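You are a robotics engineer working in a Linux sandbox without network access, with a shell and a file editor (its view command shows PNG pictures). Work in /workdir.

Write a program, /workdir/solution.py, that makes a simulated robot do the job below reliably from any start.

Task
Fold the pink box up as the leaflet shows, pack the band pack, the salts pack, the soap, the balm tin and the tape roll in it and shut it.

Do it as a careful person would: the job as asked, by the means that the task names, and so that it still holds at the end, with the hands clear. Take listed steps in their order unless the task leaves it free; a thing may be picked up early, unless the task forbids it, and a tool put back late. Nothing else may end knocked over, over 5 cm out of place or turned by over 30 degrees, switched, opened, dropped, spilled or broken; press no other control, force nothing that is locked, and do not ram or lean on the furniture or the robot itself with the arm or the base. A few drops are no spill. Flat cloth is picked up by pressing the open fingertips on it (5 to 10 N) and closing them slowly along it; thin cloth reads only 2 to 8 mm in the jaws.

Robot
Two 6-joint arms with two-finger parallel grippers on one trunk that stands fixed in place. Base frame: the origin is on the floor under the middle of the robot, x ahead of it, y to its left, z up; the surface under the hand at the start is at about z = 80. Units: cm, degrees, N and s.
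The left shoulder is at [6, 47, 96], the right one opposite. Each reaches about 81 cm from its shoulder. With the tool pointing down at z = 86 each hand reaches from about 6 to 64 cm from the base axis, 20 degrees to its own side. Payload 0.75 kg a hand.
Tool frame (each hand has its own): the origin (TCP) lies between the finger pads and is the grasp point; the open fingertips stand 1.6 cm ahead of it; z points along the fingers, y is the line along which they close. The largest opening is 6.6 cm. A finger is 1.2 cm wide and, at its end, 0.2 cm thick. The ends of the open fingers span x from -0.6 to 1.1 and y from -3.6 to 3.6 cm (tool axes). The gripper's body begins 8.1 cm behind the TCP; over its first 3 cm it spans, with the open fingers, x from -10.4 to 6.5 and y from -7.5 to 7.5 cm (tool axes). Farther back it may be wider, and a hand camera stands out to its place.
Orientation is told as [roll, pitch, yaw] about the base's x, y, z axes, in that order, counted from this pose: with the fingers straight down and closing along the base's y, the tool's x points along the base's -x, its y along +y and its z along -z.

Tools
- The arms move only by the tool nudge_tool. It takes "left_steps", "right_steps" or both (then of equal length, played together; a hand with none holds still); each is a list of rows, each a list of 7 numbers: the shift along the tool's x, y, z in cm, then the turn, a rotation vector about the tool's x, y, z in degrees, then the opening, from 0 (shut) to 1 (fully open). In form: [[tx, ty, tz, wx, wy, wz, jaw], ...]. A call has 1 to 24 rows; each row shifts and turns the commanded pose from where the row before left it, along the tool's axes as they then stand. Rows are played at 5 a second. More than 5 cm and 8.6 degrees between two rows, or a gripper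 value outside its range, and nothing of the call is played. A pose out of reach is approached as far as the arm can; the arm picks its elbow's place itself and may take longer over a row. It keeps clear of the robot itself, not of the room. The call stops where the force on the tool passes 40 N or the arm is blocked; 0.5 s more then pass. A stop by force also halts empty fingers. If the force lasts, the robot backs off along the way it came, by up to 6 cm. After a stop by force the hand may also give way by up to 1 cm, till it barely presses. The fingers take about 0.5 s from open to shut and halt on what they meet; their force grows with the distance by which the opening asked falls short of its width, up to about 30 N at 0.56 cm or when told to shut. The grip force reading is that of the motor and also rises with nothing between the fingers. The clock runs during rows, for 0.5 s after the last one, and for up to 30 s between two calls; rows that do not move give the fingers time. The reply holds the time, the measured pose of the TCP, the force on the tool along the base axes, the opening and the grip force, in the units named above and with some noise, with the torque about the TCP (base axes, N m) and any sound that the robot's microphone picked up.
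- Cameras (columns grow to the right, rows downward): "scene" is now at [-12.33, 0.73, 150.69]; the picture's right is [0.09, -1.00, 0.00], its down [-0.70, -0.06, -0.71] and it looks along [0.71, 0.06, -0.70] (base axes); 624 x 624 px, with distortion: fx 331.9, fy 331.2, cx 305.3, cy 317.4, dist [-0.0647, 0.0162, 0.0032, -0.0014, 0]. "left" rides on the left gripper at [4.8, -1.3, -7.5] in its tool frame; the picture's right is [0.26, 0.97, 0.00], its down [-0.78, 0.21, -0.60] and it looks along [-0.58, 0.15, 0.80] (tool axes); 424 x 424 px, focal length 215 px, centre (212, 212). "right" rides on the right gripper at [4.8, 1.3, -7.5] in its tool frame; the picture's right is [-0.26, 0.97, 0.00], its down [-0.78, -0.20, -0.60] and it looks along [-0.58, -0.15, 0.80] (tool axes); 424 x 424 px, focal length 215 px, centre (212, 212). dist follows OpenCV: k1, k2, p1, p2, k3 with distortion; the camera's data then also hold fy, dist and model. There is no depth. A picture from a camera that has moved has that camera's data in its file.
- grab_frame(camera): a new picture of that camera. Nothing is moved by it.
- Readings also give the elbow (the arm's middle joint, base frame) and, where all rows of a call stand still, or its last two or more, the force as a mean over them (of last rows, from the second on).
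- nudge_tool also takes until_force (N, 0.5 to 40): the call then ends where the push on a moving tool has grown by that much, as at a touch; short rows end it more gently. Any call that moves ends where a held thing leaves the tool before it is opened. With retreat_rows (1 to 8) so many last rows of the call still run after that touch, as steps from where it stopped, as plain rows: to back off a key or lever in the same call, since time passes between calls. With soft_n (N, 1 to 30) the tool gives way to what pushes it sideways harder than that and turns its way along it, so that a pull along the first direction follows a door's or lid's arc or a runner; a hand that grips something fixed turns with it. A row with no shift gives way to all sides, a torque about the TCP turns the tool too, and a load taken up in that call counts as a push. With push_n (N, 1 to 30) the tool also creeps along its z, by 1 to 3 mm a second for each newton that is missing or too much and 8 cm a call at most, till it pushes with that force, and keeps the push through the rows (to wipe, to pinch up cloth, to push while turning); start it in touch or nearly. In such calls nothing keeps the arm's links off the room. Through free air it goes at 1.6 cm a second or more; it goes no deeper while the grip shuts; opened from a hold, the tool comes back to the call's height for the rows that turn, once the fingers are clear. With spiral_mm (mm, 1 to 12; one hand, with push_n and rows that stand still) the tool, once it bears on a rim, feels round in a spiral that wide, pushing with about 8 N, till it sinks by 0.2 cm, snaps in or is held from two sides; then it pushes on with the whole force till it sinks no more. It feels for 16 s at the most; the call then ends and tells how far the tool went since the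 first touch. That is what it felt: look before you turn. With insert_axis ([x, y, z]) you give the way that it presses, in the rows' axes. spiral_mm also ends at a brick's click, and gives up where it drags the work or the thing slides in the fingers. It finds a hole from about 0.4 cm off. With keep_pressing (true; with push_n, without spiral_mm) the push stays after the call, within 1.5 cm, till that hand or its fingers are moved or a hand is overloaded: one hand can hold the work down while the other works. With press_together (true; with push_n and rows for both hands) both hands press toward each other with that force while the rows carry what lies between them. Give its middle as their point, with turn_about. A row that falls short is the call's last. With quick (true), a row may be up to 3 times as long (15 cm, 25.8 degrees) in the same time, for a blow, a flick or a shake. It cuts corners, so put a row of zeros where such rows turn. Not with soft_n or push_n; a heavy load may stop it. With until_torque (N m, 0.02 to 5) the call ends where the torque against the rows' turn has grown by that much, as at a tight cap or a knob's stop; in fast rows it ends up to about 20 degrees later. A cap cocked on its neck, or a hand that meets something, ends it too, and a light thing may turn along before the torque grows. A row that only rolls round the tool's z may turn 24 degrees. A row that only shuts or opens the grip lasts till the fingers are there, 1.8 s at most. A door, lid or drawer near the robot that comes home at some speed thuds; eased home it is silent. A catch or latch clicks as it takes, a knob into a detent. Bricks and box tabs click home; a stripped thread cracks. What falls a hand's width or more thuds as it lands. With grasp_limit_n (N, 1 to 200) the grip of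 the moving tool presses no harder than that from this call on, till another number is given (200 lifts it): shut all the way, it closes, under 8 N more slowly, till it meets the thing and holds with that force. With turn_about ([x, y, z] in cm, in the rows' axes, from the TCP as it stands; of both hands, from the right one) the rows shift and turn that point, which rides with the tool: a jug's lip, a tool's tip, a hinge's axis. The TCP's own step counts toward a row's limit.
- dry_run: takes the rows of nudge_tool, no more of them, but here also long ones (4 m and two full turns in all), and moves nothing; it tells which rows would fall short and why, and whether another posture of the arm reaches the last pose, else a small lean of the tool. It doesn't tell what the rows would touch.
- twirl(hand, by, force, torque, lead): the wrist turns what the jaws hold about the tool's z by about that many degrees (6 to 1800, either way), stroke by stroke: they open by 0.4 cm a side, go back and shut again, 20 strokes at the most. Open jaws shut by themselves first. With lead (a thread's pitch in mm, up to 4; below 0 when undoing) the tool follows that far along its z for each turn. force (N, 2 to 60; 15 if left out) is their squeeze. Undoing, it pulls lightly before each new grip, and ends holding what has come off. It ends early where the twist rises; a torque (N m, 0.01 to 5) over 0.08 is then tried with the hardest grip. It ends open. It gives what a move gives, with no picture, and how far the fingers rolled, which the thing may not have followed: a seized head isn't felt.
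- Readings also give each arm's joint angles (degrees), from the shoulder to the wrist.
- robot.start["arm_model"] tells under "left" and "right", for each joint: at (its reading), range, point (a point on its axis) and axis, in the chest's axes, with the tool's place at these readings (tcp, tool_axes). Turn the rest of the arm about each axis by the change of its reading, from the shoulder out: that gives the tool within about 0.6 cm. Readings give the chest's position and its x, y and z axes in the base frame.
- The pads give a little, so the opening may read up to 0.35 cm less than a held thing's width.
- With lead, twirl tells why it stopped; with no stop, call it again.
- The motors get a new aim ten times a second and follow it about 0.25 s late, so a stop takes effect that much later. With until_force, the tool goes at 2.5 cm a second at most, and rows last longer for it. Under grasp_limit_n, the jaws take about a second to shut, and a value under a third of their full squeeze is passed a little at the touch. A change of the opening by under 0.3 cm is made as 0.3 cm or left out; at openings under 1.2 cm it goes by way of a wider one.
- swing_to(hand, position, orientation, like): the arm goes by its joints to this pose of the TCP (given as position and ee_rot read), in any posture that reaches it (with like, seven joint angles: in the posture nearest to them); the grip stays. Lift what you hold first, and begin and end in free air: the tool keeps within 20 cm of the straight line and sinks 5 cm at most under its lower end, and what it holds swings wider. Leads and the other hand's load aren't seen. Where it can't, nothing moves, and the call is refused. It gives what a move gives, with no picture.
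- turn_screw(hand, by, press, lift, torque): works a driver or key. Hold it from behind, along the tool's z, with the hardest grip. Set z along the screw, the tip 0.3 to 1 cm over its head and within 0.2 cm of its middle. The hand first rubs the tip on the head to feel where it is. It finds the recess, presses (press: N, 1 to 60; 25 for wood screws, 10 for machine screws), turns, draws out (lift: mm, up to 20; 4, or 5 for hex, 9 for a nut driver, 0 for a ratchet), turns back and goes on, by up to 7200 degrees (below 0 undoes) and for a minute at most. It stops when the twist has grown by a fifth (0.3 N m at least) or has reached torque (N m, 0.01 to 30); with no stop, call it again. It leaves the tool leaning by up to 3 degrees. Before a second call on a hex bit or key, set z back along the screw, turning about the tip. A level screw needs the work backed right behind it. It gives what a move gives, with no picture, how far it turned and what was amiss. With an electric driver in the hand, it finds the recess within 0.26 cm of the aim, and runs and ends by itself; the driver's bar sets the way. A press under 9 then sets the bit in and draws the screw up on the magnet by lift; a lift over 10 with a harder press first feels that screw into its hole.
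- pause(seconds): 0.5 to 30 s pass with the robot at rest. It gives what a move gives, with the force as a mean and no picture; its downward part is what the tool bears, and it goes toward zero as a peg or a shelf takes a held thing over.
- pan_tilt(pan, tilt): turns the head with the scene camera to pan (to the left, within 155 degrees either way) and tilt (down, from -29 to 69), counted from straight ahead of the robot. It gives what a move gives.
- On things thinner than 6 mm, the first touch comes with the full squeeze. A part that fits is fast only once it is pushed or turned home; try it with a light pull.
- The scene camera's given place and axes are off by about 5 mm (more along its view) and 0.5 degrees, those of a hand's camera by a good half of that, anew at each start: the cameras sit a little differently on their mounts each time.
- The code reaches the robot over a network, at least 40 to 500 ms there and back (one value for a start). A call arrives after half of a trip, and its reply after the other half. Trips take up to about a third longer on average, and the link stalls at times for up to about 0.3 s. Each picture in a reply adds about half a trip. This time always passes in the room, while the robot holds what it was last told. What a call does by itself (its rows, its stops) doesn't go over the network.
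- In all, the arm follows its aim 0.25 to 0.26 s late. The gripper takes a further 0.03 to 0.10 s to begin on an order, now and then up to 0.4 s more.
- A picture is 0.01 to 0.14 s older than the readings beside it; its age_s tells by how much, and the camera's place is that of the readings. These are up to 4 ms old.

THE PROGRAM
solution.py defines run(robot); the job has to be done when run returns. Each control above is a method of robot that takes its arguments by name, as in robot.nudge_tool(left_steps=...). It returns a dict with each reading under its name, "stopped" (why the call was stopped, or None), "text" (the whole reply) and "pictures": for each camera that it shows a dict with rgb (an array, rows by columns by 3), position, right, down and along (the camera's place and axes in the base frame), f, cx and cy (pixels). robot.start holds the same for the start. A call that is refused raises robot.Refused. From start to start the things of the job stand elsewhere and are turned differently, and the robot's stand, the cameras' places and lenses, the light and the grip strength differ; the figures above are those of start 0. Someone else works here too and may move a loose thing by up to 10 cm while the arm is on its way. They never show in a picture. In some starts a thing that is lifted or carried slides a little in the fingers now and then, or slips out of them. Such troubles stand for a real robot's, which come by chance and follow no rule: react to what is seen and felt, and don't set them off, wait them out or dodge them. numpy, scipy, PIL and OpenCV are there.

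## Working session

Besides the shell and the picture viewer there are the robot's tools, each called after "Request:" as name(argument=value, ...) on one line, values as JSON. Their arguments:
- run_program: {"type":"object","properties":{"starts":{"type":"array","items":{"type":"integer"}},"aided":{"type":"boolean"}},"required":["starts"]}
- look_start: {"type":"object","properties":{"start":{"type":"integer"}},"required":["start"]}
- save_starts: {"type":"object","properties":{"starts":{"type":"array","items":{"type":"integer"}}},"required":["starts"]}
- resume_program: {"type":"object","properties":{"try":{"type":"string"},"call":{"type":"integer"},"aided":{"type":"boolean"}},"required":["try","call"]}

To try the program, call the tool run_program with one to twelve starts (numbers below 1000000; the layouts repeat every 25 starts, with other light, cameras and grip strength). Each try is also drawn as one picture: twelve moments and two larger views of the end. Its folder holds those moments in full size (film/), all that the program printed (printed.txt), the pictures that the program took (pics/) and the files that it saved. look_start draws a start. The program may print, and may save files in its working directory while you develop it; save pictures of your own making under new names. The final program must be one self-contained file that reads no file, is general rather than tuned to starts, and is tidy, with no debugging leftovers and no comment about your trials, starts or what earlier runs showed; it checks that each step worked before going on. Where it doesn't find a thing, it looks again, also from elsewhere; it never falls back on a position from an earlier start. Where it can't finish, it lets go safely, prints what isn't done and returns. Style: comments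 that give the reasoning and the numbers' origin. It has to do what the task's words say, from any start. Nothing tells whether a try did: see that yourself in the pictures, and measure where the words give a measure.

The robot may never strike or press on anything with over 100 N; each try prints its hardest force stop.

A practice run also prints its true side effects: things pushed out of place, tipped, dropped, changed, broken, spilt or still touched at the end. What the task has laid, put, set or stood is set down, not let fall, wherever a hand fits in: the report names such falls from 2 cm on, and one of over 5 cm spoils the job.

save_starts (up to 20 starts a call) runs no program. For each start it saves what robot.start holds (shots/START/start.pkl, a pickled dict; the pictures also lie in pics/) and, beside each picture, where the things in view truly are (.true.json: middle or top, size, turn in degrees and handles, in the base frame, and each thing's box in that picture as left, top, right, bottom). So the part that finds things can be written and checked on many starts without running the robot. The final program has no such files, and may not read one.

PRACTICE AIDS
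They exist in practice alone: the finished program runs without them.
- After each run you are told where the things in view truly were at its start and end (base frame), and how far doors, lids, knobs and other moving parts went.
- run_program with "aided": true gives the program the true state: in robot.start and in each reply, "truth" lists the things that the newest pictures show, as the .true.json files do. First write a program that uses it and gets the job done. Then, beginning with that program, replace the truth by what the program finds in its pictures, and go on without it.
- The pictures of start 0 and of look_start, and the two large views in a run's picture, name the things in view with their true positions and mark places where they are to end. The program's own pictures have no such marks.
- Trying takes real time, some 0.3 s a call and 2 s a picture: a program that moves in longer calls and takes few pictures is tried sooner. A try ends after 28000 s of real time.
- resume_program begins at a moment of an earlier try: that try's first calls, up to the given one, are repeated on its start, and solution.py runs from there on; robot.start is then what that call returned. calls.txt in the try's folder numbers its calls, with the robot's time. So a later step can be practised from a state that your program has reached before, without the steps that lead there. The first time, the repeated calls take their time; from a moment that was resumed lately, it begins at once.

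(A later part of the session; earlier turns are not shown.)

```bash
cd /workdir && ls && wc -l src/*.py && cat src/00_head.py src/10_arm.py
```

```text
dev.py
geo.py
idn.py
last.sh
mk.sh
mont.py
pics
plot.py
rect.py
rect2.py
runs
shots
solution.py
src
start0
t1.py
v
   58 src/00_head.py
  194 src/10_arm.py
  108 src/20_model.py
  313 src/30_vision.py
   22 src/dbg.py
   20 src/e1.py
   19 src/e2.py
   23 src/e3.py
   58 src/exp_base.py
   46 src/kin.py
   33 src/lib0.py
   24 src/x1.py
  918 total
import math

import cv2
import numpy as np
from scipy.spatial.transform import Rotation

TABLE = 80.0            # height of the bench top, cm
OPEN = 6.6              # largest opening of the jaws, cm
TIP = np.array([0.3, 0.0, 1.6])         # midway between the fingertips, in tool axes
DOWN = np.diag([-1.0, 1.0, -1.0])       # tool axes at orientation [0, 0, 0]
X, Y, Z = np.eye(3)


class Trouble(Exception):
    """A step did not work and cannot be put right."""


# ---------------------------------------------------------------- geometry

def rot(v):
    """Rotation matrix of a rotation vector in radians."""
    a = math.sqrt(v[0] * v[0] + v[1] * v[1] + v[2] * v[2])
    if a < 1e-12:
        return np.eye(3)
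    x, y, z = v[0] / a, v[1] / a, v[2] / a
    c, s = math.cos(a), math.sin(a)
    k = 1 - c
    return np.array([[c + x * x * k, x * y * k - z * s, x * z * k + y * s],
                     [x * y * k + z * s, c + y * y * k, y * z * k - x * s],
                     [x * z * k - y * s, y * z * k + x * s, c + z * z * k]])


def turn(axis, degrees):
    return rot(unit(axis) * math.radians(degrees))


def rotvec(R):
    return Rotation.from_matrix(R).as_rotvec()


def unit(v):
    v = np.asarray(v, float)
    return v / np.linalg.norm(v)


def orthonormal(R):
    u, _, vt = np.linalg.svd(R)
    return u @ vt


def wrap(degrees, period=360.0):
    return (degrees + period / 2) % period - period / 2


def vec(*values):
    return np.array(values, float)


# ---------------------------------------------------------------- the arms

MOVING = [0, 1, 3, 4, 5, 6]     # the third of the seven listed joints is rigid
STIFFNESS = 100 * vec(140, 280, 240, 30, 50, 20)     # N cm a radian, from pressing on the bench


class Chain:
    """Kinematics of one arm, from robot.start["arm_model"]."""

    def __init__(self, model, chest):
        self.at = np.radians(np.array(model["at"])[MOVING])
        self.range = np.radians(np.array(model["range"])[MOVING])
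        self.point = np.array(model["point"])[MOVING] + chest
        self.axis = np.array([unit(model["axis"][j]) for j in MOVING])
        self.tcp = np.array(model["tcp"]) + chest
        self.R = orthonormal(np.array(model["tool_axes"]).T)
        self.shoulder = self.point[1]

    def forward(self, q):
        """TCP, tool axes, joint axes and joint places at the joint angles q."""
        R, t = np.eye(3), np.zeros(3)
        axes, points = [], []
        for a, p, d in zip(self.axis, self.point, q - self.at):
            axes.append(R @ a)
            points.append(R @ p + t)
            step = rot(a * d)
            R, t = R @ step, R @ (p - step @ p) + t
        return R @ self.tcp + t, R @ self.R, np.array(axes), np.array(points)

    def inverse(self, p, R, q):
        """Joint angles near q for a pose, and by how much they miss it (cm)."""
        q = q.copy()
        for _ in range(40):
            p1, R1, axes, points = self.forward(q)
            # A turn counts with the 20 cm from the wrist to the TCP.
            miss = np.r_[p - p1, 20 * rotvec(R @ R1.T)]
            if np.abs(miss).max() < 2e-3:
                break
            J = np.vstack([np.cross(axes, p1 - points).T, 20 * axes.T])
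            d = np.linalg.solve(J.T @ J + 0.3 * np.eye(6), J.T @ miss)
            q = np.clip(q + d * min(1, 0.4 / (np.abs(d).max() + 1e-12)), *self.range.T)
        return q, float(np.linalg.norm(miss))


class Pose:
    """The place of the point midway between the fingertips, the tool's axes, the opening (cm).

    press (N) is the push down on the bench; squeeze (cm) is how far the opening that is
    asked for falls short of the true one.
    """

    def __init__(self, tip, R, gap, press=0.0, squeeze=0.0):
        self.tip, self.R, self.gap = np.array(tip, float), R, gap
        self.press, self.squeeze = press, squeeze

    def but(self, shift=0.0, **changes):
        other = Pose(**dict(vars(self), **changes))
        other.tip += shift
        return other

    def toward(self, other, f):
        blend = {k: (1 - f) * v + f * getattr(other, k) for k, v in vars(self).items()}
        return Pose(**dict(blend, R=rot(f * rotvec(other.R @ self.R.T)) @ self.R))


class Arm:
    """One arm, driven in true coordinates.

    Two things stand between a command and the fingertips. Each joint trails its
    command by a dead band, which is learnt from the readings and added ahead of time.
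    And the readings are off by a turn and a shift, which the hand camera measures.
    """

    def __init__(self, robot, name):
        self.robot, self.name = robot, name
        start = robot.start
        self.chain = Chain(start["arm_model"][name], np.array(start["chest position"]))
        self.take(start)
        self.command = self.chain.forward(self.q)[:2]
        self.q_command = self.q.copy()
        self.learnt = np.zeros((2, 6))
        self.twist, self.offset = np.eye(3), np.zeros(3)    # true pose from read pose
        self.mount = np.zeros(3)        # the camera's true place less its given one, tool axes
        self.goal = self.pose()

    def take(self, reply):
        self.reply = reply
        self.read_p = np.array(reply[self.name + "_position"], float)
        self.read_R = Rotation.from_euler(
            "xyz", reply[self.name + "_ee_rot"], degrees=True).as_matrix() @ DOWN
        self.width = reply[self.name + "_grip_width"]
        rough = np.radians(np.array(reply[self.name + "_joint angles"])[MOVING])
        self.q = self.chain.inverse(self.read_p, self.read_R, rough)[0]

    def pose(self):
        R = self.twist @ self.read_R
        return Pose(self.read_p + self.offset + R @ TIP, R, self.width)

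    def solve(self, pose, q):
        return self.chain.inverse(pose.tip - pose.R @ TIP - self.offset, self.twist.T @ pose.R, q)

    def load(self, pose, q):
        """Lead of the command over each joint that makes the pose's push."""
        tcp, R, axes, points = self.chain.forward(q)
        return -pose.press * np.cross(axes, tcp + R @ TIP - points)[:, 2] / STIFFNESS

    def band(self, q):
        """Lead of the command over each joint as it moves down (row 0) or up (row 1).

        Measured in slow steps. The shoulder's friction grows with the arm's reach.
        """
        wrist = self.chain.forward(q)[3][4]
        reach = np.linalg.norm((wrist - self.chain.shoulder)[:2])
        lift = max(0.7, 1.4 + 0.06 * (reach - 38))
        return self.learnt + np.radians([[-0.2, -lift, -0.5, -0.35, -0.45, -0.3],
                                         [0.2, 0.6, 0.55, 0.35, 0.45, 0.3]])

    def plan(self, poses, speed):
        """Rows that lead through the poses; a row takes 0.2 s and speed is in cm/s."""
        path, last = [], self.goal
        for pose in poses:
            # A turn moves the wrist, 20 cm behind the tips, about 0.35 cm a degree.
            angle = math.degrees(np.linalg.norm(rotvec(pose.R @ last.R.T)))
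            way = np.linalg.norm(pose.tip - last.tip)
            n = max(1, math.ceil(max(way, 0.2 * angle) / (0.2 * speed) - 0.01),
                    math.ceil(angle / 6.5), math.ceil(way / 3))
            path += [last.toward(pose, (i + 1) / n) for i in range(n)]
            last = pose
        rows, states = [], []
        q, (p0, R0) = self.q, self.command
        lead = self.q_command - q - self.load(self.goal, q)
        for pose in path:
            q1, miss = self.solve(pose, q)
            if miss > 0.1 or q1[2] < math.radians(12):
                raise Trouble("a pose is out of the %s arm's reach" % self.name)
            band = self.band(q1)
            moves = np.abs(q1 - q) > math.radians(0.05)
            lead = np.where(moves, np.where(q1 > q, band[1], band[0]), np.clip(lead, *band))
            if pose.press > 0 and q1[1] - q[1] > -math.radians(0.25):
                lead[1] = band[1, 1]            # a shoulder at rest would swallow the push
            q_command = q1 + lead + self.load(pose, q1)
            q = np.where(moves, q1, q)
            p1, R1 = self.chain.forward(q_command)[:2]
            spin = rotvec(R0.T @ R1)
            n = max(math.ceil(np.linalg.norm(p1 - p0) / 4.9),
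                    math.ceil(math.degrees(np.linalg.norm(spin)) / 8.5), 1)
            for i in range(n):
                Ri = R0 @ rot(spin * i / n)
                rows.append([float(v) for v in (*(Ri.T @ (p1 - p0) / n), *np.degrees(spin / n),
                                                min(1.0, max(0.0, (pose.gap - pose.squeeze) / OPEN)))])
                states.append((q_command, pose))
            p0, R0 = p1, R1
        return rows, states

    def move(self, *poses, speed=12.0, rest=0, **options):
        """Go through the poses; rest adds so many rows that stand still."""
        rows, states = self.plan(poses, speed)
        rows += [[0.0] * 6 + rows[-1][6:]] * rest
        states += states[-1:] * rest
        for i in range(0, len(rows), 24):
            self.take(self.robot.nudge_tool(**{self.name + "_steps": rows[i:i + 24]}, **options))
            self.q_command, self.goal = states[min(i + 24, len(rows)) - 1]
            self.command = self.chain.forward(self.q_command)[:2]
            if self.reply["stopped"] or "out of reach" in self.reply["text"]:
                # The robot has dropped its command and holds where it is.
                self.q_command = self.q.copy()
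                self.command = self.chain.forward(self.q)[:2]
                self.goal = self.pose().but(gap=self.goal.gap)
                return False
        return True

    def settle(self, within=0.08, tries=4):
        """Close in on the goal in free air, and learn the dead bands on the way."""
        for _ in range(tries):
            now = self.pose()
            angle = np.linalg.norm(rotvec(self.goal.R @ now.R.T))
            if np.linalg.norm(now.tip - self.goal.tip) + 3 * angle < within + 0.02:
                return
            before = self.q
            wanted = self.solve(self.goal, before)[0] - before
            self.move(self.goal)
            band, lead = self.band(self.q), self.q_command - self.q
            for j in np.flatnonzero(np.abs(wanted) > math.radians(0.05)):
                side = int(wanted[j] > 0)
                self.learnt[side, j] += 0.7 * np.clip(lead[j] - band[side, j], -0.01, 0.01)

    def feel_height(self):
        """The fingertips bear on something of known height: trust that over the camera."""
        self.offset = self.offset + Z * np.clip(self.goal.tip[2] - self.pose().tip[2], -0.5, 0.5)

    def grip(self, gap, **options):
        return self.move(self.goal.but(gap=gap), **options)
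```

```bash
cd /workdir && cat src/20_model.py src/30_vision.py
```

```text
# ---------------------------------------------------------------- the blank

# The blank in its own frame, in cm, measured on pictures of it: the origin is under the
# middle of the floor, y points to the lid and x along the front wall. Panels that come
# in pairs end in "-" or "+" after the sign of their x.
CARD = 0.3
HALF_X, FRONT_Y, BACK_Y = 11.15, -8.17, 8.15        # the creases round the floor
WALL = 4.9
EAR_Y, TOP_Y, INNER_Y, INNER_END = 7.83, -13.07, -13.73, -18.5
LID_Y, LID_X, FLAP_Y, FLAP_END, WING_END = 13.06, 10.78, 28.35, 32.4, 14.9


class Panel:
    """A stiff panel. Its outline starts with the two ends of its crease."""

    def __init__(self, parent, outline, joined=(), marks=()):
        self.parent, self.outline = parent, np.array(outline, float)
        a, b = self.outline[:2]
        along = unit(b - a)
        out = vec(-along[1], along[0])
        if out @ (self.outline.mean(0) - a) < 0:
            out = -out
        self.pivot = vec(*(a + b) / 2, CARD / 2)
        self.out = vec(*out, 0)
        self.axis = np.cross(self.out, Z)       # a positive angle lifts the panel
        self.length = ((self.outline - a) @ out).max()
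        self.hull = cv2.convexHull(self.outline.astype(np.float32))[:, 0].astype(float)
        # Cut edges and creases, each as two ends and the direction away from the card.
        self.cuts, self.creases = [], []
        for i, a in enumerate(self.outline):
            b = self.outline[(i + 1) % len(self.outline)]
            n = unit(vec(b[1] - a[1], a[0] - b[0]))
            if n @ (a - self.outline.mean(0)) < 0:
                n = -n
            if i == 0 and parent:
                self.creases.append((a, b, n))
            elif i not in joined:
                self.cuts.append((a, b, n))
        self.cuts += [tuple(np.array(v, float) for v in mark) for mark in marks]


def make_panels():
    def across(x0, y0, x1, y1):
        return [(-x0, y0), (x0, y0), (x1, y1), (-x1, y1)]

    slots = [mark for s in (-1, 1) for mark in (
        ((4.25 * s, -7.37), (7.85 * s, -7.37), (0, -1)),
        ((4.25 * s, -7.82), (7.85 * s, -7.82), (0, 1)))]
    panels = {
        "floor": Panel(None, across(HALF_X, FRONT_Y, HALF_X, BACK_Y), range(4), slots),
        "front": Panel("floor", across(11.28, FRONT_Y, 11.28, TOP_Y), [2]),
        "top": Panel("front", across(10.8, TOP_Y, 10.78, INNER_Y), [2]),
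        "inner": Panel("top", across(10.78, INNER_Y, 10.55, INNER_END), [2], [
            ((x0, y), (x1, y), (0, -1)) for x0, x1, y in (
                (-10.5, -7.9, INNER_END), (-7.5, -4.6, -18.8), (-4.2, 4.2, INNER_END),
                (4.6, 7.5, -18.8), (7.9, 10.5, INNER_END))]),
        "back": Panel("floor", across(11.25, BACK_Y, 11.25, LID_Y), [2]),
        "lid": Panel("back", across(LID_X, LID_Y, LID_X, FLAP_Y), range(4)),
        "flap": Panel("lid", across(10.35, FLAP_Y, 9.2, FLAP_END))}
    for s, tag in ((-1, "-"), (1, "+")):
        def mirrored(*points):
            return [(s * x, y) for x, y in points]
        panels["side" + tag] = Panel("floor", mirrored(
            (HALF_X, -EAR_Y), (HALF_X, EAR_Y), (16.07, EAR_Y), (16.07, -EAR_Y)), [1, 3])
        panels["front ear" + tag] = Panel("side" + tag, mirrored(
            (11.42, -EAR_Y), (15.95, -EAR_Y), (15.9, -11.9), (14.9, -13.85), (11.42, -13.85)))
        panels["back ear" + tag] = Panel("side" + tag, mirrored(
            (11.5, EAR_Y), (15.95, EAR_Y), (15.9, 11.5), (14.95, 13.4), (11.5, 13.4)))
        panels["wing" + tag] = Panel("lid", mirrored(
            (LID_X, 13.55), (LID_X, 27.6), (WING_END, 26.1), (WING_END, 18.3), (13.9, 16.0),
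            (12.6, 14.45)))
    return panels


PANELS = make_panels()
HINGES = [name for name in PANELS if name != "floor"]


class Box:
    """Where the blank lies and how far each crease is folded (degrees)."""

    def __init__(self, x, y, yaw):
        self.p, self.R = vec(x, y, TABLE), turn(Z, yaw)
        self.angle = dict.fromkeys(HINGES, 0.0)

    def copy(self, **angles):
        other = Box(0, 0, 0)
        other.p, other.R, other.angle = self.p.copy(), self.R.copy(), dict(self.angle, **angles)
        return other

    @property
    def yaw(self):
        return math.degrees(math.atan2(self.R[1, 0], self.R[0, 0]))

    def at(self, x, y, z=0.0):
        return self.p + self.R @ vec(x, y, z)

    def frames(self):
        """For each panel the turn and shift that take its flat points to the base frame."""
        frames = {"floor": (self.R, self.p)}
        for name in HINGES:
            panel = PANELS[name]
            R, t = frames[panel.parent]
            fold = turn(panel.axis, self.angle[name])
            frames[name] = (R @ fold, R @ (panel.pivot - fold @ panel.pivot) + t)
        return frames


# ---------------------------------------------------------------- pictures

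def sample(image, uv):
    """Bilinear lookup at pixel coordinates of any shape."""
    flat = np.ascontiguousarray(uv, np.float32).reshape(-1, uv.shape[-2], 2)
    out = cv2.remap(image, flat, None, cv2.INTER_LINEAR, borderMode=cv2.BORDER_REPLICATE)
    return out.reshape(uv.shape[:-1] + image.shape[2:])


def disc(radius):
    return cv2.getStructuringElement(cv2.MORPH_ELLIPSE, (2 * radius + 1,) * 2)


class View:
    """A picture with the best guess of where its camera truly was."""

    def __init__(self, picture, arm=None):
        self.arm, self.rgb = arm, np.asarray(picture["rgb"])
        self.f = vec(picture["f"], picture.get("fy", picture["f"]))
        self.centre = vec(picture["cx"], picture["cy"]) - 0.5
        self.dist = np.array(picture.get("dist", np.zeros(5)), float)
        self.p = np.array(picture["position"], float)
        self.R = orthonormal(np.array([picture[k] for k in ("right", "down", "along")]).T)
        self.pivot = self.p
        if arm:
            self.read = arm.read_p, arm.read_R
            lever = self.p - arm.read_p + arm.read_R @ arm.mount
            self.pivot = arm.read_p + arm.offset
            self.p, self.R = self.pivot + arm.twist @ lever, arm.twist @ self.R
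        self.given = self.p, self.R
        # Logarithms make the contrasts independent of exposure and colour cast.
        log = np.log(cv2.GaussianBlur(self.rgb.astype(np.float32), (0, 0), 0.8) + 12)
        self.log = log
        self.light = log.mean(2)
        self.pink = log[..., 0] + log[..., 2] - 2 * log[..., 1]
        # The robot is nearly black: broad dark patches may hide anything.
        bright = np.percentile(self.rgb.max(2), 90)
        dark = (cv2.blur(self.rgb.max(2), (3, 3)) < 0.42 * bright) & (self.pink < 0.22)
        self.dark = cv2.morphologyEx(dark.astype(np.uint8), cv2.MORPH_OPEN, disc(3))
        self.hidden = cv2.dilate(self.dark, disc(4))
        if arm:
            pose = arm.pose()
            for s in (-1, 1):
                tip = pose.tip + pose.R @ vec(0, s * pose.gap / 2, -0.2)
                cv2.circle(self.hidden, tuple(int(v) for v in self.project(tip)), 16, 1, -1)

    def depth(self, points):
        return (points - self.p) @ self.R[:, 2]

    def project(self, points):
        c = (points - self.p) @ self.R
        xy = np.clip(c[..., :2] / np.maximum(c[..., 2:], 1e-3), -2, 2)
        if self.dist.any():
            k1, k2, p1, p2, k3 = self.dist
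            x, y = xy[..., 0], xy[..., 1]
            r2 = x * x + y * y
            k = 1 + r2 * (k1 + r2 * (k2 + r2 * k3))
            xy = np.stack([x * k + 2 * p1 * x * y + p2 * (r2 + 2 * x * x),
                           y * k + 2 * p2 * x * y + p1 * (r2 + 2 * y * y)], -1)
        return xy * self.f + self.centre

    def rays(self, uv):
        K = np.array([[self.f[0], 0, self.centre[0]], [0, self.f[1], self.centre[1]], [0, 0, 1]])
        xy = cv2.undistortPoints(np.array(uv, float).reshape(-1, 1, 2), K, self.dist)[:, 0]
        return np.c_[xy, np.ones(len(xy))] @ self.R.T

    def inside(self, uv, margin=3):
        return ((uv > margin) & (uv < vec(*self.light.shape[::-1]) - 1 - margin)).all(-1)

    def shift(self, spin, move):
        """Correct the camera's pose by a turn about its pivot and a shift."""
        R = rot(spin)
        self.p, self.R = self.pivot + move + R @ (self.p - self.pivot), R @ self.R
        self.pivot = self.pivot + move

    def correction(self):
        """Turn and shift of the camera since the picture was taken."""
        p, R = self.given
        spin = self.R @ R.T
        return rotvec(spin), self.p - p - (np.eye(3) - spin.T) @ (self.p - self.pivot)

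    def from_above(self, image, xs, ys, z):
        """The image laid on a level grid, and which cells it shows."""
        grid = np.stack([*np.meshgrid(xs, ys), np.full((len(ys), len(xs)), z)], -1)
        uv = self.project(grid)
        return sample(image, uv), self.inside(uv) & (self.depth(grid) > 2)


def find_mount(view):
    """The hand camera's offset on its mount, from where it sees the open fingertips.

    The outlines are those of the fingers in the left camera; the right one is its mirror.
    """
    arm = view.arm
    outlines = ([(104, 151.3), (139.2, 148.2), (137.3, 169.5), (118.3, 203.5)],
                [(277.5, 242.6), (271.5, 200.6), (279.6, 183.6), (312.6, 202.6)])
    light = view.light if arm.name == "left" else view.light[:, ::-1].copy()
    shifts = np.stack(np.meshgrid(*[np.arange(-16, 16.1, 0.5)] * 2), -1)
    across, targets = [], []
    for side, outline in zip((-1, 1), np.array(outlines)):
        score = 0.0
        for a, b in zip(outline[:-1], outline[1:]):
            n = unit(vec(b[1] - a[1], a[0] - b[0]))
            uv = shifts[:, :, None] + np.linspace(a, b, 14)[2:-2]
            score = score + (sample(light, uv + n) - sample(light, uv - n)).mean(-1)
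        uv = outline[1:3].mean(0) + shifts.reshape(-1, 2)[score.argmax()]
        if arm.name == "right":
            uv[0], side = light.shape[1] - 1 - uv[0], -side
        ray = unit(view.rays(uv)[0])
        pose = arm.pose()
        across.append(np.eye(3) - np.outer(ray, ray))
        targets.append(across[-1] @ (pose.tip + side * pose.gap / 2 * pose.R[:, 1] - view.p))
    move = np.linalg.lstsq(np.vstack(across), np.concatenate(targets), rcond=None)[0]
    return arm.mount + arm.pose().R.T @ move


def find_blank(view):
    """The flat blank in a scene picture: its outline is slid and turned over the pink."""
    cell = 0.5
    xs, ys = np.arange(-10, 110, cell), np.arange(-50, 100, cell)
    pink, seen = view.from_above(view.pink, xs, ys, TABLE)
    seen &= view.from_above(view.dark, xs, ys, TABLE)[0] == 0
    # The card reads about 0.35 and the bench about -0.15.
    vote = (np.clip((pink - 0.1) / 0.15, -1, 1) * seen).astype(np.float32)
    best = (-np.inf,)
    for yaw in range(-180, 180, 3):
        shape = np.zeros((145, 145), np.uint8)
        for panel in PANELS.values():
            corners = panel.outline @ turn(Z, yaw)[:2, :2].T / cell + 72
            cv2.fillPoly(shape, [np.round(corners * 16).astype(np.int32)], 1, shift=4)
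        template = 2.0 * shape - cv2.dilate(shape, disc(5))
        _, score, _, (i, j) = cv2.minMaxLoc(
            cv2.matchTemplate(vote, template.astype(np.float32), cv2.TM_CCORR))
        best = max(best, (score / np.abs(template).sum(), xs[i + 72], ys[j + 72], yaw))
    return Box(*best[1:]), best[0]


# ---------------------------------------------------------------- fitting the model

def edge_samples():
    """Points along the cut edges and creases: panel, place, direction, normal, is crease."""
    rows = []
    for name, panel in PANELS.items():
        for crease, edges in enumerate((panel.cuts, panel.creases)):
            for a, b, n in edges:
                length = np.linalg.norm(b - a)
                count = max(1, round(length / (1.4 if length > 8 else 0.8)))
                rows += [(list(PANELS).index(name), *(a + (b - a) * (i + 0.5) / count),
                          *unit(b - a), *n, crease) for i in range(count) if length > 1]
    return np.array(rows)


SAMPLES = edge_samples()
OWNER, IS_CREASE = SAMPLES[:, 0].astype(int), SAMPLES[:, 7] > 0


def lineage(name):
    return [] if name == "floor" else [name] + lineage(PANELS[name].parent)


MOVED_BY = np.array([[hinge in lineage(name) for hinge in HINGES] for name in PANELS])


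def covered(points, owner, eye, frames):
    """Which points another panel hides from the eye."""
    out = np.zeros(len(points), bool)
    for k, (name, panel) in enumerate(PANELS.items()):
        R, t = frames[name]
        e, local = (eye - t) @ R, (points - t) @ R
        face = CARD if e[2] > CARD / 2 else 0.0
        behind = (face - local[:, 2]) * np.sign(e[2] - face) > 0.12
        f = (e[2] - face) / np.where(behind, e[2] - local[:, 2], 1.0)
        hit = e[:2] + f[:, None] * (local[:, :2] - e[:2])
        sides = np.roll(panel.hull, -1, 0) - panel.hull
        d = hit[:, None] - panel.hull
        within = (sides[:, 0] * d[..., 1] - sides[:, 1] * d[..., 0]) / np.hypot(*sides.T)
        out |= behind & (within.min(1) > -0.05) & (owner != k)
    return out


class Edges:
    """The model's edges as one view should see them."""

    def __init__(self, view, box, only=None):
        frames = box.frames()
        Rs = np.array([frames[name][0] for name in PANELS])[OWNER]
        ts = np.array([frames[name][1] for name in PANELS])[OWNER]
        flat = np.c_[SAMPLES[:, 1:3], np.full(len(SAMPLES), CARD / 2)]
        middle = np.einsum("nij,nj->ni", Rs, flat) + ts
        facing = np.einsum("ni,ni->n", view.p - middle, Rs[:, :, 2])
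        # What shows is the outline of the face that is turned to the camera.
        points = middle + np.sign(facing)[:, None] * CARD / 2 * Rs[:, :, 2]
        uv = view.project(points)
        along = view.project(points + 0.05 * np.einsum("nij,nj->ni", Rs[:, :, :2], SAMPLES[:, 3:5]))
        out = view.project(points + 0.05 * np.einsum("nij,nj->ni", Rs[:, :, :2], SAMPLES[:, 5:7]))
        along, out = (along - uv) / 0.05, (out - uv) / 0.05
        stretch = np.linalg.norm(along, axis=1)
        along /= stretch[:, None] + 1e-9
        normal = np.c_[along[:, 1], -along[:, 0]]
        scale = (normal * out).sum(1)           # pixels a cm, across the edge
        normal *= np.sign(scale)[:, None]
        angles = np.array([box.angle.get(name, 0.0) for name in PANELS])[OWNER]
        keep = view.inside(uv) & (view.depth(points) > 3) & (stretch > 1.2)
        keep &= ~IS_CREASE | ((facing > 0) & (np.abs(angles) < 100) & (np.abs(scale) > 2))
        if only is not None:
            keep &= only[OWNER]
        keep[keep] = ~covered(points[keep], OWNER[keep], view.p, frames)
        self.view, self.frames, self.index = view, frames, np.flatnonzero(keep)
        self.owner, self.crease, self.scale = OWNER[keep], IS_CREASE[keep], np.abs(scale[keep])
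        self.points, self.uv = points[keep], uv[keep]
        self.along, self.normal, self.angle = along[keep], normal[keep], angles[keep]

    def response(self, offsets):
        """How much the picture looks like each edge (0 to 1), at offsets across it."""
        view = self.view
        uv = self.uv[:, None] + offsets[None, :, None] * self.normal[:, None]
        n, t = self.normal[:, None], self.along[:, None]

        def strip(image, across):
            return sum(sample(image, uv + across * n + k * t) for k in (-2.0, 0.0, 2.0)) / 3

        # A cut edge has card on its inner side and something else, or other light, beyond.
        pink_in, pink_out = strip(view.pink, -1.3), strip(view.pink, 1.3)
        step = strip(view.light, -1.1) - strip(view.light, 1.1)
        cut = (np.maximum(pink_in - pink_out, 0) / 0.25 + np.abs(step) / 0.12)
        cut *= np.clip((strip(view.pink, -2.5) - 0.05) / 0.15, 0, 1)
        # A crease is a faint dark band about half a centimetre wide.
        half = np.clip(0.42 * self.scale, 2, 9)[:, None, None]
        band = (strip(view.light, -half) + strip(view.light, half)) / 2 - strip(view.light, 0)
        fold = np.maximum(band, 0) / 0.03 * (np.minimum(pink_in, pink_out) > 0.15)
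        value = np.where(self.crease[:, None], fold, cut)
        known = view.inside(uv) & (sample(view.hidden, uv) == 0)
        return value / (1 + value) * known, known

    def by_motion(self):
        """Pixels across each edge for a cm of motion of its point, along the base axes."""
        return np.stack([((self.view.project(self.points + 0.01 * e) - self.uv)
                          * self.normal).sum(1) / 0.01 for e in np.eye(3)], 1)


def fit(views, box, loose=None, slide=0.5, spin=1.5, lift=0.0, reach=(12, 7, 4, 2.5, 2.5)):
    """Move the model, and correct the cameras, till its edges lie on those of the pictures.

    loose gives the creases that may have changed, each with its spread in degrees; slide
    (cm), spin and lift (degrees) are the spreads of the box's pose. Returns the new box,
    with box.found, the share of each panel's edges in view that was found, and
    box.spread, what is left of the creases' spreads.
    """
    loose = loose or {}
    before, box = box, box.copy()
    free = [h for h in HINGES if h in loose]
    spreads = [[math.radians(lift) + 1e-5] * 2 + [math.radians(spin) + 1e-5]
               + [slide + 1e-4] * 2 + [0.2 * lift + 1e-4], np.radians([loose[h] for h in free])]
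    spreads = np.concatenate(spreads + [view.spread for view in views])
    first = 6 + len(free)
    for width in reach:
        offsets = np.linspace(-width, width, int(min(61, 6 * width + 1)) | 1)
        rows, misses, weights, owners = [], [], [], []
        for k, view in enumerate(views):
            edges = Edges(view, box)
            if not len(edges.uv):
                continue
            value, known = edges.response(offsets)
            peak = np.zeros_like(known)
            peak[:, 1:-1] = ((value[:, 1:-1] >= value[:, :-2]) & (value[:, 1:-1] > value[:, 2:])
                             & known[:, :-2] & known[:, 2:])
            liked = value * peak * np.exp(-0.5 * (offsets / width) ** 2)
            best, i = liked.argmax(1), np.arange(len(value))
            a, b, c = (value[i, np.clip(best + d, 0, len(offsets) - 1)] for d in (-1, 0, 1))
            fine = np.clip(0.5 * (a - c) / np.minimum(a - 2 * b + c, -1e-6), -0.5, 0.5)
            weight = np.clip((b * peak[i, best] - 0.25) / 0.3, 0, 1)
            weight *= np.where(edges.crease, np.where(np.abs(edges.angle) < 20, 0.5, 0.15), 1.0)
            g = edges.by_motion()
            J = np.zeros((len(g), len(spreads)))
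            J[:, :3], J[:, 3:6] = np.cross(edges.points - box.p, g), g
            for j, hinge in enumerate(free):
                R, t = edges.frames[hinge]
                panel = PANELS[hinge]
                J[:, 6 + j] = (np.cross(edges.points - R @ panel.pivot - t, g) @ (R @ panel.axis)
                               * MOVED_BY[edges.owner, HINGES.index(hinge)])
            J[:, first + 6 * k:first + 6 * k + 6] = -np.c_[np.cross(edges.points - view.pivot, g), g]
            shown = known[:, len(offsets) // 2] | (weight > 0)
            rows.append(J[shown])
            misses.append((offsets[best] + fine * (offsets[1] - offsets[0]))[shown])
            weights.append(weight[shown])
            owners.append(np.where(edges.crease, -1, edges.owner)[shown])
        if not rows:
            raise Trouble("the box is out of sight")
        J, miss, weight, owner = (np.concatenate(v) for v in (rows, misses, weights, owners))
        gone = np.concatenate([rotvec(box.R @ before.R.T), box.p - before.p,
                               np.radians([box.angle[h] - before.angle[h] for h in free])]
                              + [np.concatenate(view.correction()) for view in views])
        d = np.zeros(len(spreads))
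        for tight in (1.0, 0.7, 0.5, 0.35, 0.3, 0.3):
            # Neighbouring samples err alike, so each counts as if it were 2 px off.
            w = weight / (1 + ((miss - J @ d) / (tight * width)) ** 2) ** 2 / max(2, width / 3) ** 2
            H = (J.T * w) @ J + np.diag(spreads ** -2.0)
            d = np.linalg.solve(H, (J.T * w) @ miss - gone / spreads ** 2)
        box.R, box.p = rot(d[:3]) @ box.R, box.p + d[3:6]
        for j, hinge in enumerate(free):
            box.angle[hinge] += math.degrees(d[6 + j])
        for k, view in enumerate(views):
            view.shift(*d[first + 6 * k:first + 6 * k + 6].reshape(2, 3))
    good = (weight > 0) & (np.abs(miss - J @ d) < 1.5)
    box.found = {name: (int(good[owner == k].sum()), int((owner == k).sum()))
                 for k, name in enumerate(PANELS)}
    box.quality = float(good.mean()) if len(good) else 0.0
    box.count = int(good.sum())
    left = np.degrees(np.sqrt(np.diag(np.linalg.inv(H))))
    box.spread = dict(zip(free, left[6:first]))
    return box
```

```bash
cd /workdir && cat src/dbg.py src/exp_base.py src/x1.py mk.sh last.sh dev.py
```

```text
import pickle, time
np.set_printoptions(precision=2, suppress=True, linewidth=220)
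def draw(view, box, k=1.5, text=''):
    im = cv2.resize(view.rgb[..., ::-1].copy(), None, fx=k, fy=k, interpolation=cv2.INTER_CUBIC)
    if box is not None:
        e = Edges(view, box)
        if len(e.uv):
            v, known = e.response(np.array([-1., 0, 1]))
            for uv, c, val, kn in zip(e.uv, e.crease, v.max(1), known[:, 1]):
                col = (128, 128, 128) if not kn else (0, 0, 255) if val < .3 else (255, 100, 0) if c else (0, 200, 0)
                cv2.circle(im, tuple(int(round(x * 8)) for x in (uv + .5) * k - .5), 12, col, -1, cv2.LINE_AA, 3)
    for i, t in enumerate(text.split('\n')):
        cv2.putText(im, t, (3, 14 + 15 * i), 0, .45, (0, 0, 0), 3); cv2.putText(im, t, (3, 14 + 15 * i), 0, .45, (0, 255, 255), 1)
    return im
TRUE = {'left side': 'side-', 'right side': 'side+', 'left front ear': 'front ear-', 'right front ear': 'front ear+', 'left back ear': 'back ear-', 'right back ear': 'back ear+',
        'front wall': 'front', 'wall top': 'top', 'inner wall': 'inner', 'back wall': 'back', 'lid': 'lid', 'lid flap': 'flap', 'left lid wing': 'wing-', 'right lid wing': 'wing+'}
def true_angles(reply):
    return {TRUE[d['name'][9:]]: d['now'] for d in reply.get('truth', []) if d['name'][9:] in TRUE and d['name'].startswith('pink box')}
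def true_box(reply):
    for d in reply.get('truth', []):
        if d['name'] == 'pink box': return d['centre'], d['yaw'], d['tilt']
def brief(a, least=1.5): return ' '.join('%s=%.0f' % (k.replace(' ear', 'E'), v) for k, v in a.items() if abs(v) >= least)
class Lab:
    def __init__(s, robot):
        s.robot = robot; s.n = 0; s.ims = []; s.log = []
        s.left, s.right = Arm(robot, 'left'), Arm(robot, 'right')
    def begin(s):
        st = s.robot.start
        for a in (s.left, s.right): a.mount = find_mount(View(st['pictures'][a.name], a))
        v = View(st['pictures']['scene']); b, _ = find_blank(v)
        v.spread = np.r_[np.radians([.1] * 3), [.1] * 3]
        b = fit([v], b, slide=2, spin=4, reach=(5, 3, 2, 2))
        s.box = b
        s.look(s.left, first=True, pic=st['pictures']['left'])
        s.right.move(Pose([30, -35, 108], DOWN, OPEN), speed=25)
    def look(s, arm, loose=None, first=False, pic=None, slide=.3, spin=.6, lift=0, text='', cheat=True):
        if pic is None:
            r = s.robot.grab_frame(camera=arm.name); pic = r['pictures'][arm.name]
            s.truth = true_angles(r)
            if cheat: s.box.angle.update(s.truth)
        v = View(pic, arm); v.spread = np.r_[np.radians([4 if first else 1.5] * 3), [.3] * 3]
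        s.log.append((pic, arm.reply, arm.name, arm.twist, arm.offset, arm.mount, s.box.p, s.box.R, dict(s.box.angle), getattr(s, 'truth', {})))
        try:
            s.box = fit([v], s.box, loose, slide=slide, spin=spin, lift=lift, reach=(30, 20, 12, 7, 4, 2.5, 2.5) if first or slide > .5 else (16, 10, 7, 4, 2.5, 2.5))
        except Trouble: return
        r, m = v.correction()
        if s.box.quality > .5:
            arm.twist = rot(r) @ arm.twist; arm.offset = v.pivot - arm.read_p
        print('look', text, 'q%.2f' % s.box.quality, s.box.count, 'twist', np.degrees(rotvec(arm.twist)), 'off', arm.offset, 'box', s.box.p[:2], '%.1f' % s.box.yaw, brief(s.box.angle))
        s.ims.append(draw(v, s.box, 1.0, text))
    def snap(s, cam, text=''):
        r = s.robot.grab_frame(camera=cam); pic = r['pictures'][cam]
        im = pic['rgb'][..., ::-1].copy()
        if cam == 'scene':
            v = View(pic); u = v.project(s.box.at(0, 4, 3)).astype(int); u = np.clip(u, 106, 624 - 106)
            im = cv2.resize(im[u[1] - 106:u[1] + 106, u[0] - 106:u[0] + 106], None, fx=2, fy=2, interpolation=cv2.INTER_CUBIC)
        cv2.putText(im, text, (3, 14), 0, .45, (0, 255, 255), 1)
        s.ims.append(im); s.truth = true_angles(r)
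        print('snap', text, true_box(r), brief(s.truth))
    def say(s, arm, text=''):
        p, g = arm.pose(), arm.goal
        print(text, 'err', s.box.R.T @ (p.tip - g.tip), np.degrees(s.box.R.T @ rotvec(p.R @ g.R.T)), 'w%.2f' % arm.width, 'gf', arm.reply[arm.name + '_finger_force'], 'F', arm.reply[arm.name + '_force'], true_box(arm.reply), brief(true_angles(arm.reply)), arm.reply['stopped'] or '', arm.reply.get('sound', ''))
    def end(s, n=4):
        ims = s.ims[-16:]
        while len(ims) % n: ims.append(ims[0] * 0)
        cv2.imwrite('sheet.png', np.vstack([np.hstack(ims[i:i + n]) for i in range(0, len(ims), n)]))
        pickle.dump(s.log, open('log.pkl', 'wb'))
        print(' ' * 2500)
class Crease:
    """Poses in the plane across a crease: u away from the parent, v up from the bench."""
    def __init__(s, box, name, side, shift=0.0):
        panel = PANELS[name]; R, t = box.frames()[panel.parent]
        s.a, s.o, s.n = R @ panel.axis, R @ panel.out, R @ Z
        s.c = R @ panel.pivot + t - CARD / 2 * s.n + shift * s.a
        x = s.a * np.sign(s.a @ side)
        s.R = np.array([x, np.cross(-s.n, x), -s.n]).T
    def pose(s, u, v, tilt, gap, press=0.0, finger=0, squeeze=0.0):
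        """finger: -1 the inner fingertip is at (u, v), +1 the outer one, 0 the middle"""
        T = turn(s.a, tilt)
        return Pose(s.c + u * s.o + v * s.n - finger * gap / 2 * (T @ s.o), T @ s.R, gap, press, squeeze)
def run(robot):
    L = Lab(robot); L.begin(); a = L.left
    try:
        for name, side, press, sq in (('side-', Y, 12, .45), ('side-', Y, 18, .7)):
            C = lambda: Crease(L.box, name, side)
            a.move(C().pose(-1.3, 5, -2.6, OPEN, finger=-1), speed=20); a.settle(); L.look(a, slide=1)
            c = C()
            a.move(c.pose(-1.3, 1.3, -2.6, OPEN, finger=-1)); a.settle(); L.say(a, 'hover')
            a.move(c.pose(-1.3, .3, -2.6, OPEN, 4, finger=-1), speed=3); L.say(a, 'down'); a.feel_height()
            a.move(c.pose(-1.3, .3, -2.6, 6.2, press, finger=-1, squeeze=sq), speed=1); L.say(a, 'pinch')
            for th in (5, 10, 15, 20, 30, 45, 60):
                e = vec(1.3 + 4.92 * math.cos(math.radians(th)), 4.92 * math.sin(math.radians(th)) - .3)
                t = math.degrees(math.atan2(e[1], e[0]))
                a.move(c.pose(-1.3, .3 + .2 * math.sin(math.radians(max(t, 0))), t, np.linalg.norm(e), press, finger=-1, squeeze=sq), speed=3); L.say(a, 'th %d' % th)
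                if th in (10, 30, 60): L.snap('left')
                if true_angles(a.reply).get(name, 0) < th - 12: break
            a.move(c.pose(-1.3, .8, t, OPEN, 0, finger=-1), speed=4); L.say(a, 'open')
            a.move(c.pose(-2, 7, t / 2, OPEN, 0, finger=-1)); L.say(a, 'up')
            L.snap('scene')
            if L.truth.get(name, 0) > 8: break
        for k in range(3):
            L.say(a if not a.take(robot.pause(seconds=5)) else a, 'pause')
    finally:
        L.end()
cd /workdir; cat src/[0-5]*.py src/dbg.py src/exp_base.py src/$1.py > solution.py
cd /workdir; d=$(ls -d runs/* | tail -1); echo $d; grep -v '^     ' $d/printed.txt | cut -c1-260 | tail -${1:-60}; cp $d/sheet.png v/a.png 2>/dev/null
# offline helpers
import glob,pickle,json,sys
for f in sorted(glob.glob('/workdir/src/[0-5]*.py')): exec(compile(open(f).read(),f,'exec'))
exec(open('/workdir/src/dbg.py').read())
def truth(i):
    t={}
    for c in ('scene','left','right'):
        t.update({d['name']:d for d in json.load(open(f'/workdir/shots/{i}/pics/000_{c}.true.json'))['things']})
    return t
class Fake:
    def __init__(s,start): s.start=start
def tile(ims,n,path='/workdir/v/a.png'):
    H=max(i.shape[0] for i in ims);W=max(i.shape[1] for i in ims)
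    ims=[np.pad(i,((0,H-i.shape[0]),(0,W-i.shape[1]),(0,0))) for i in ims]
    while len(ims)%n: ims.append(ims[0]*0)
    cv2.imwrite(path,np.vstack([np.hstack(ims[i:i+n]) for i in range(0,len(ims),n)]))
```

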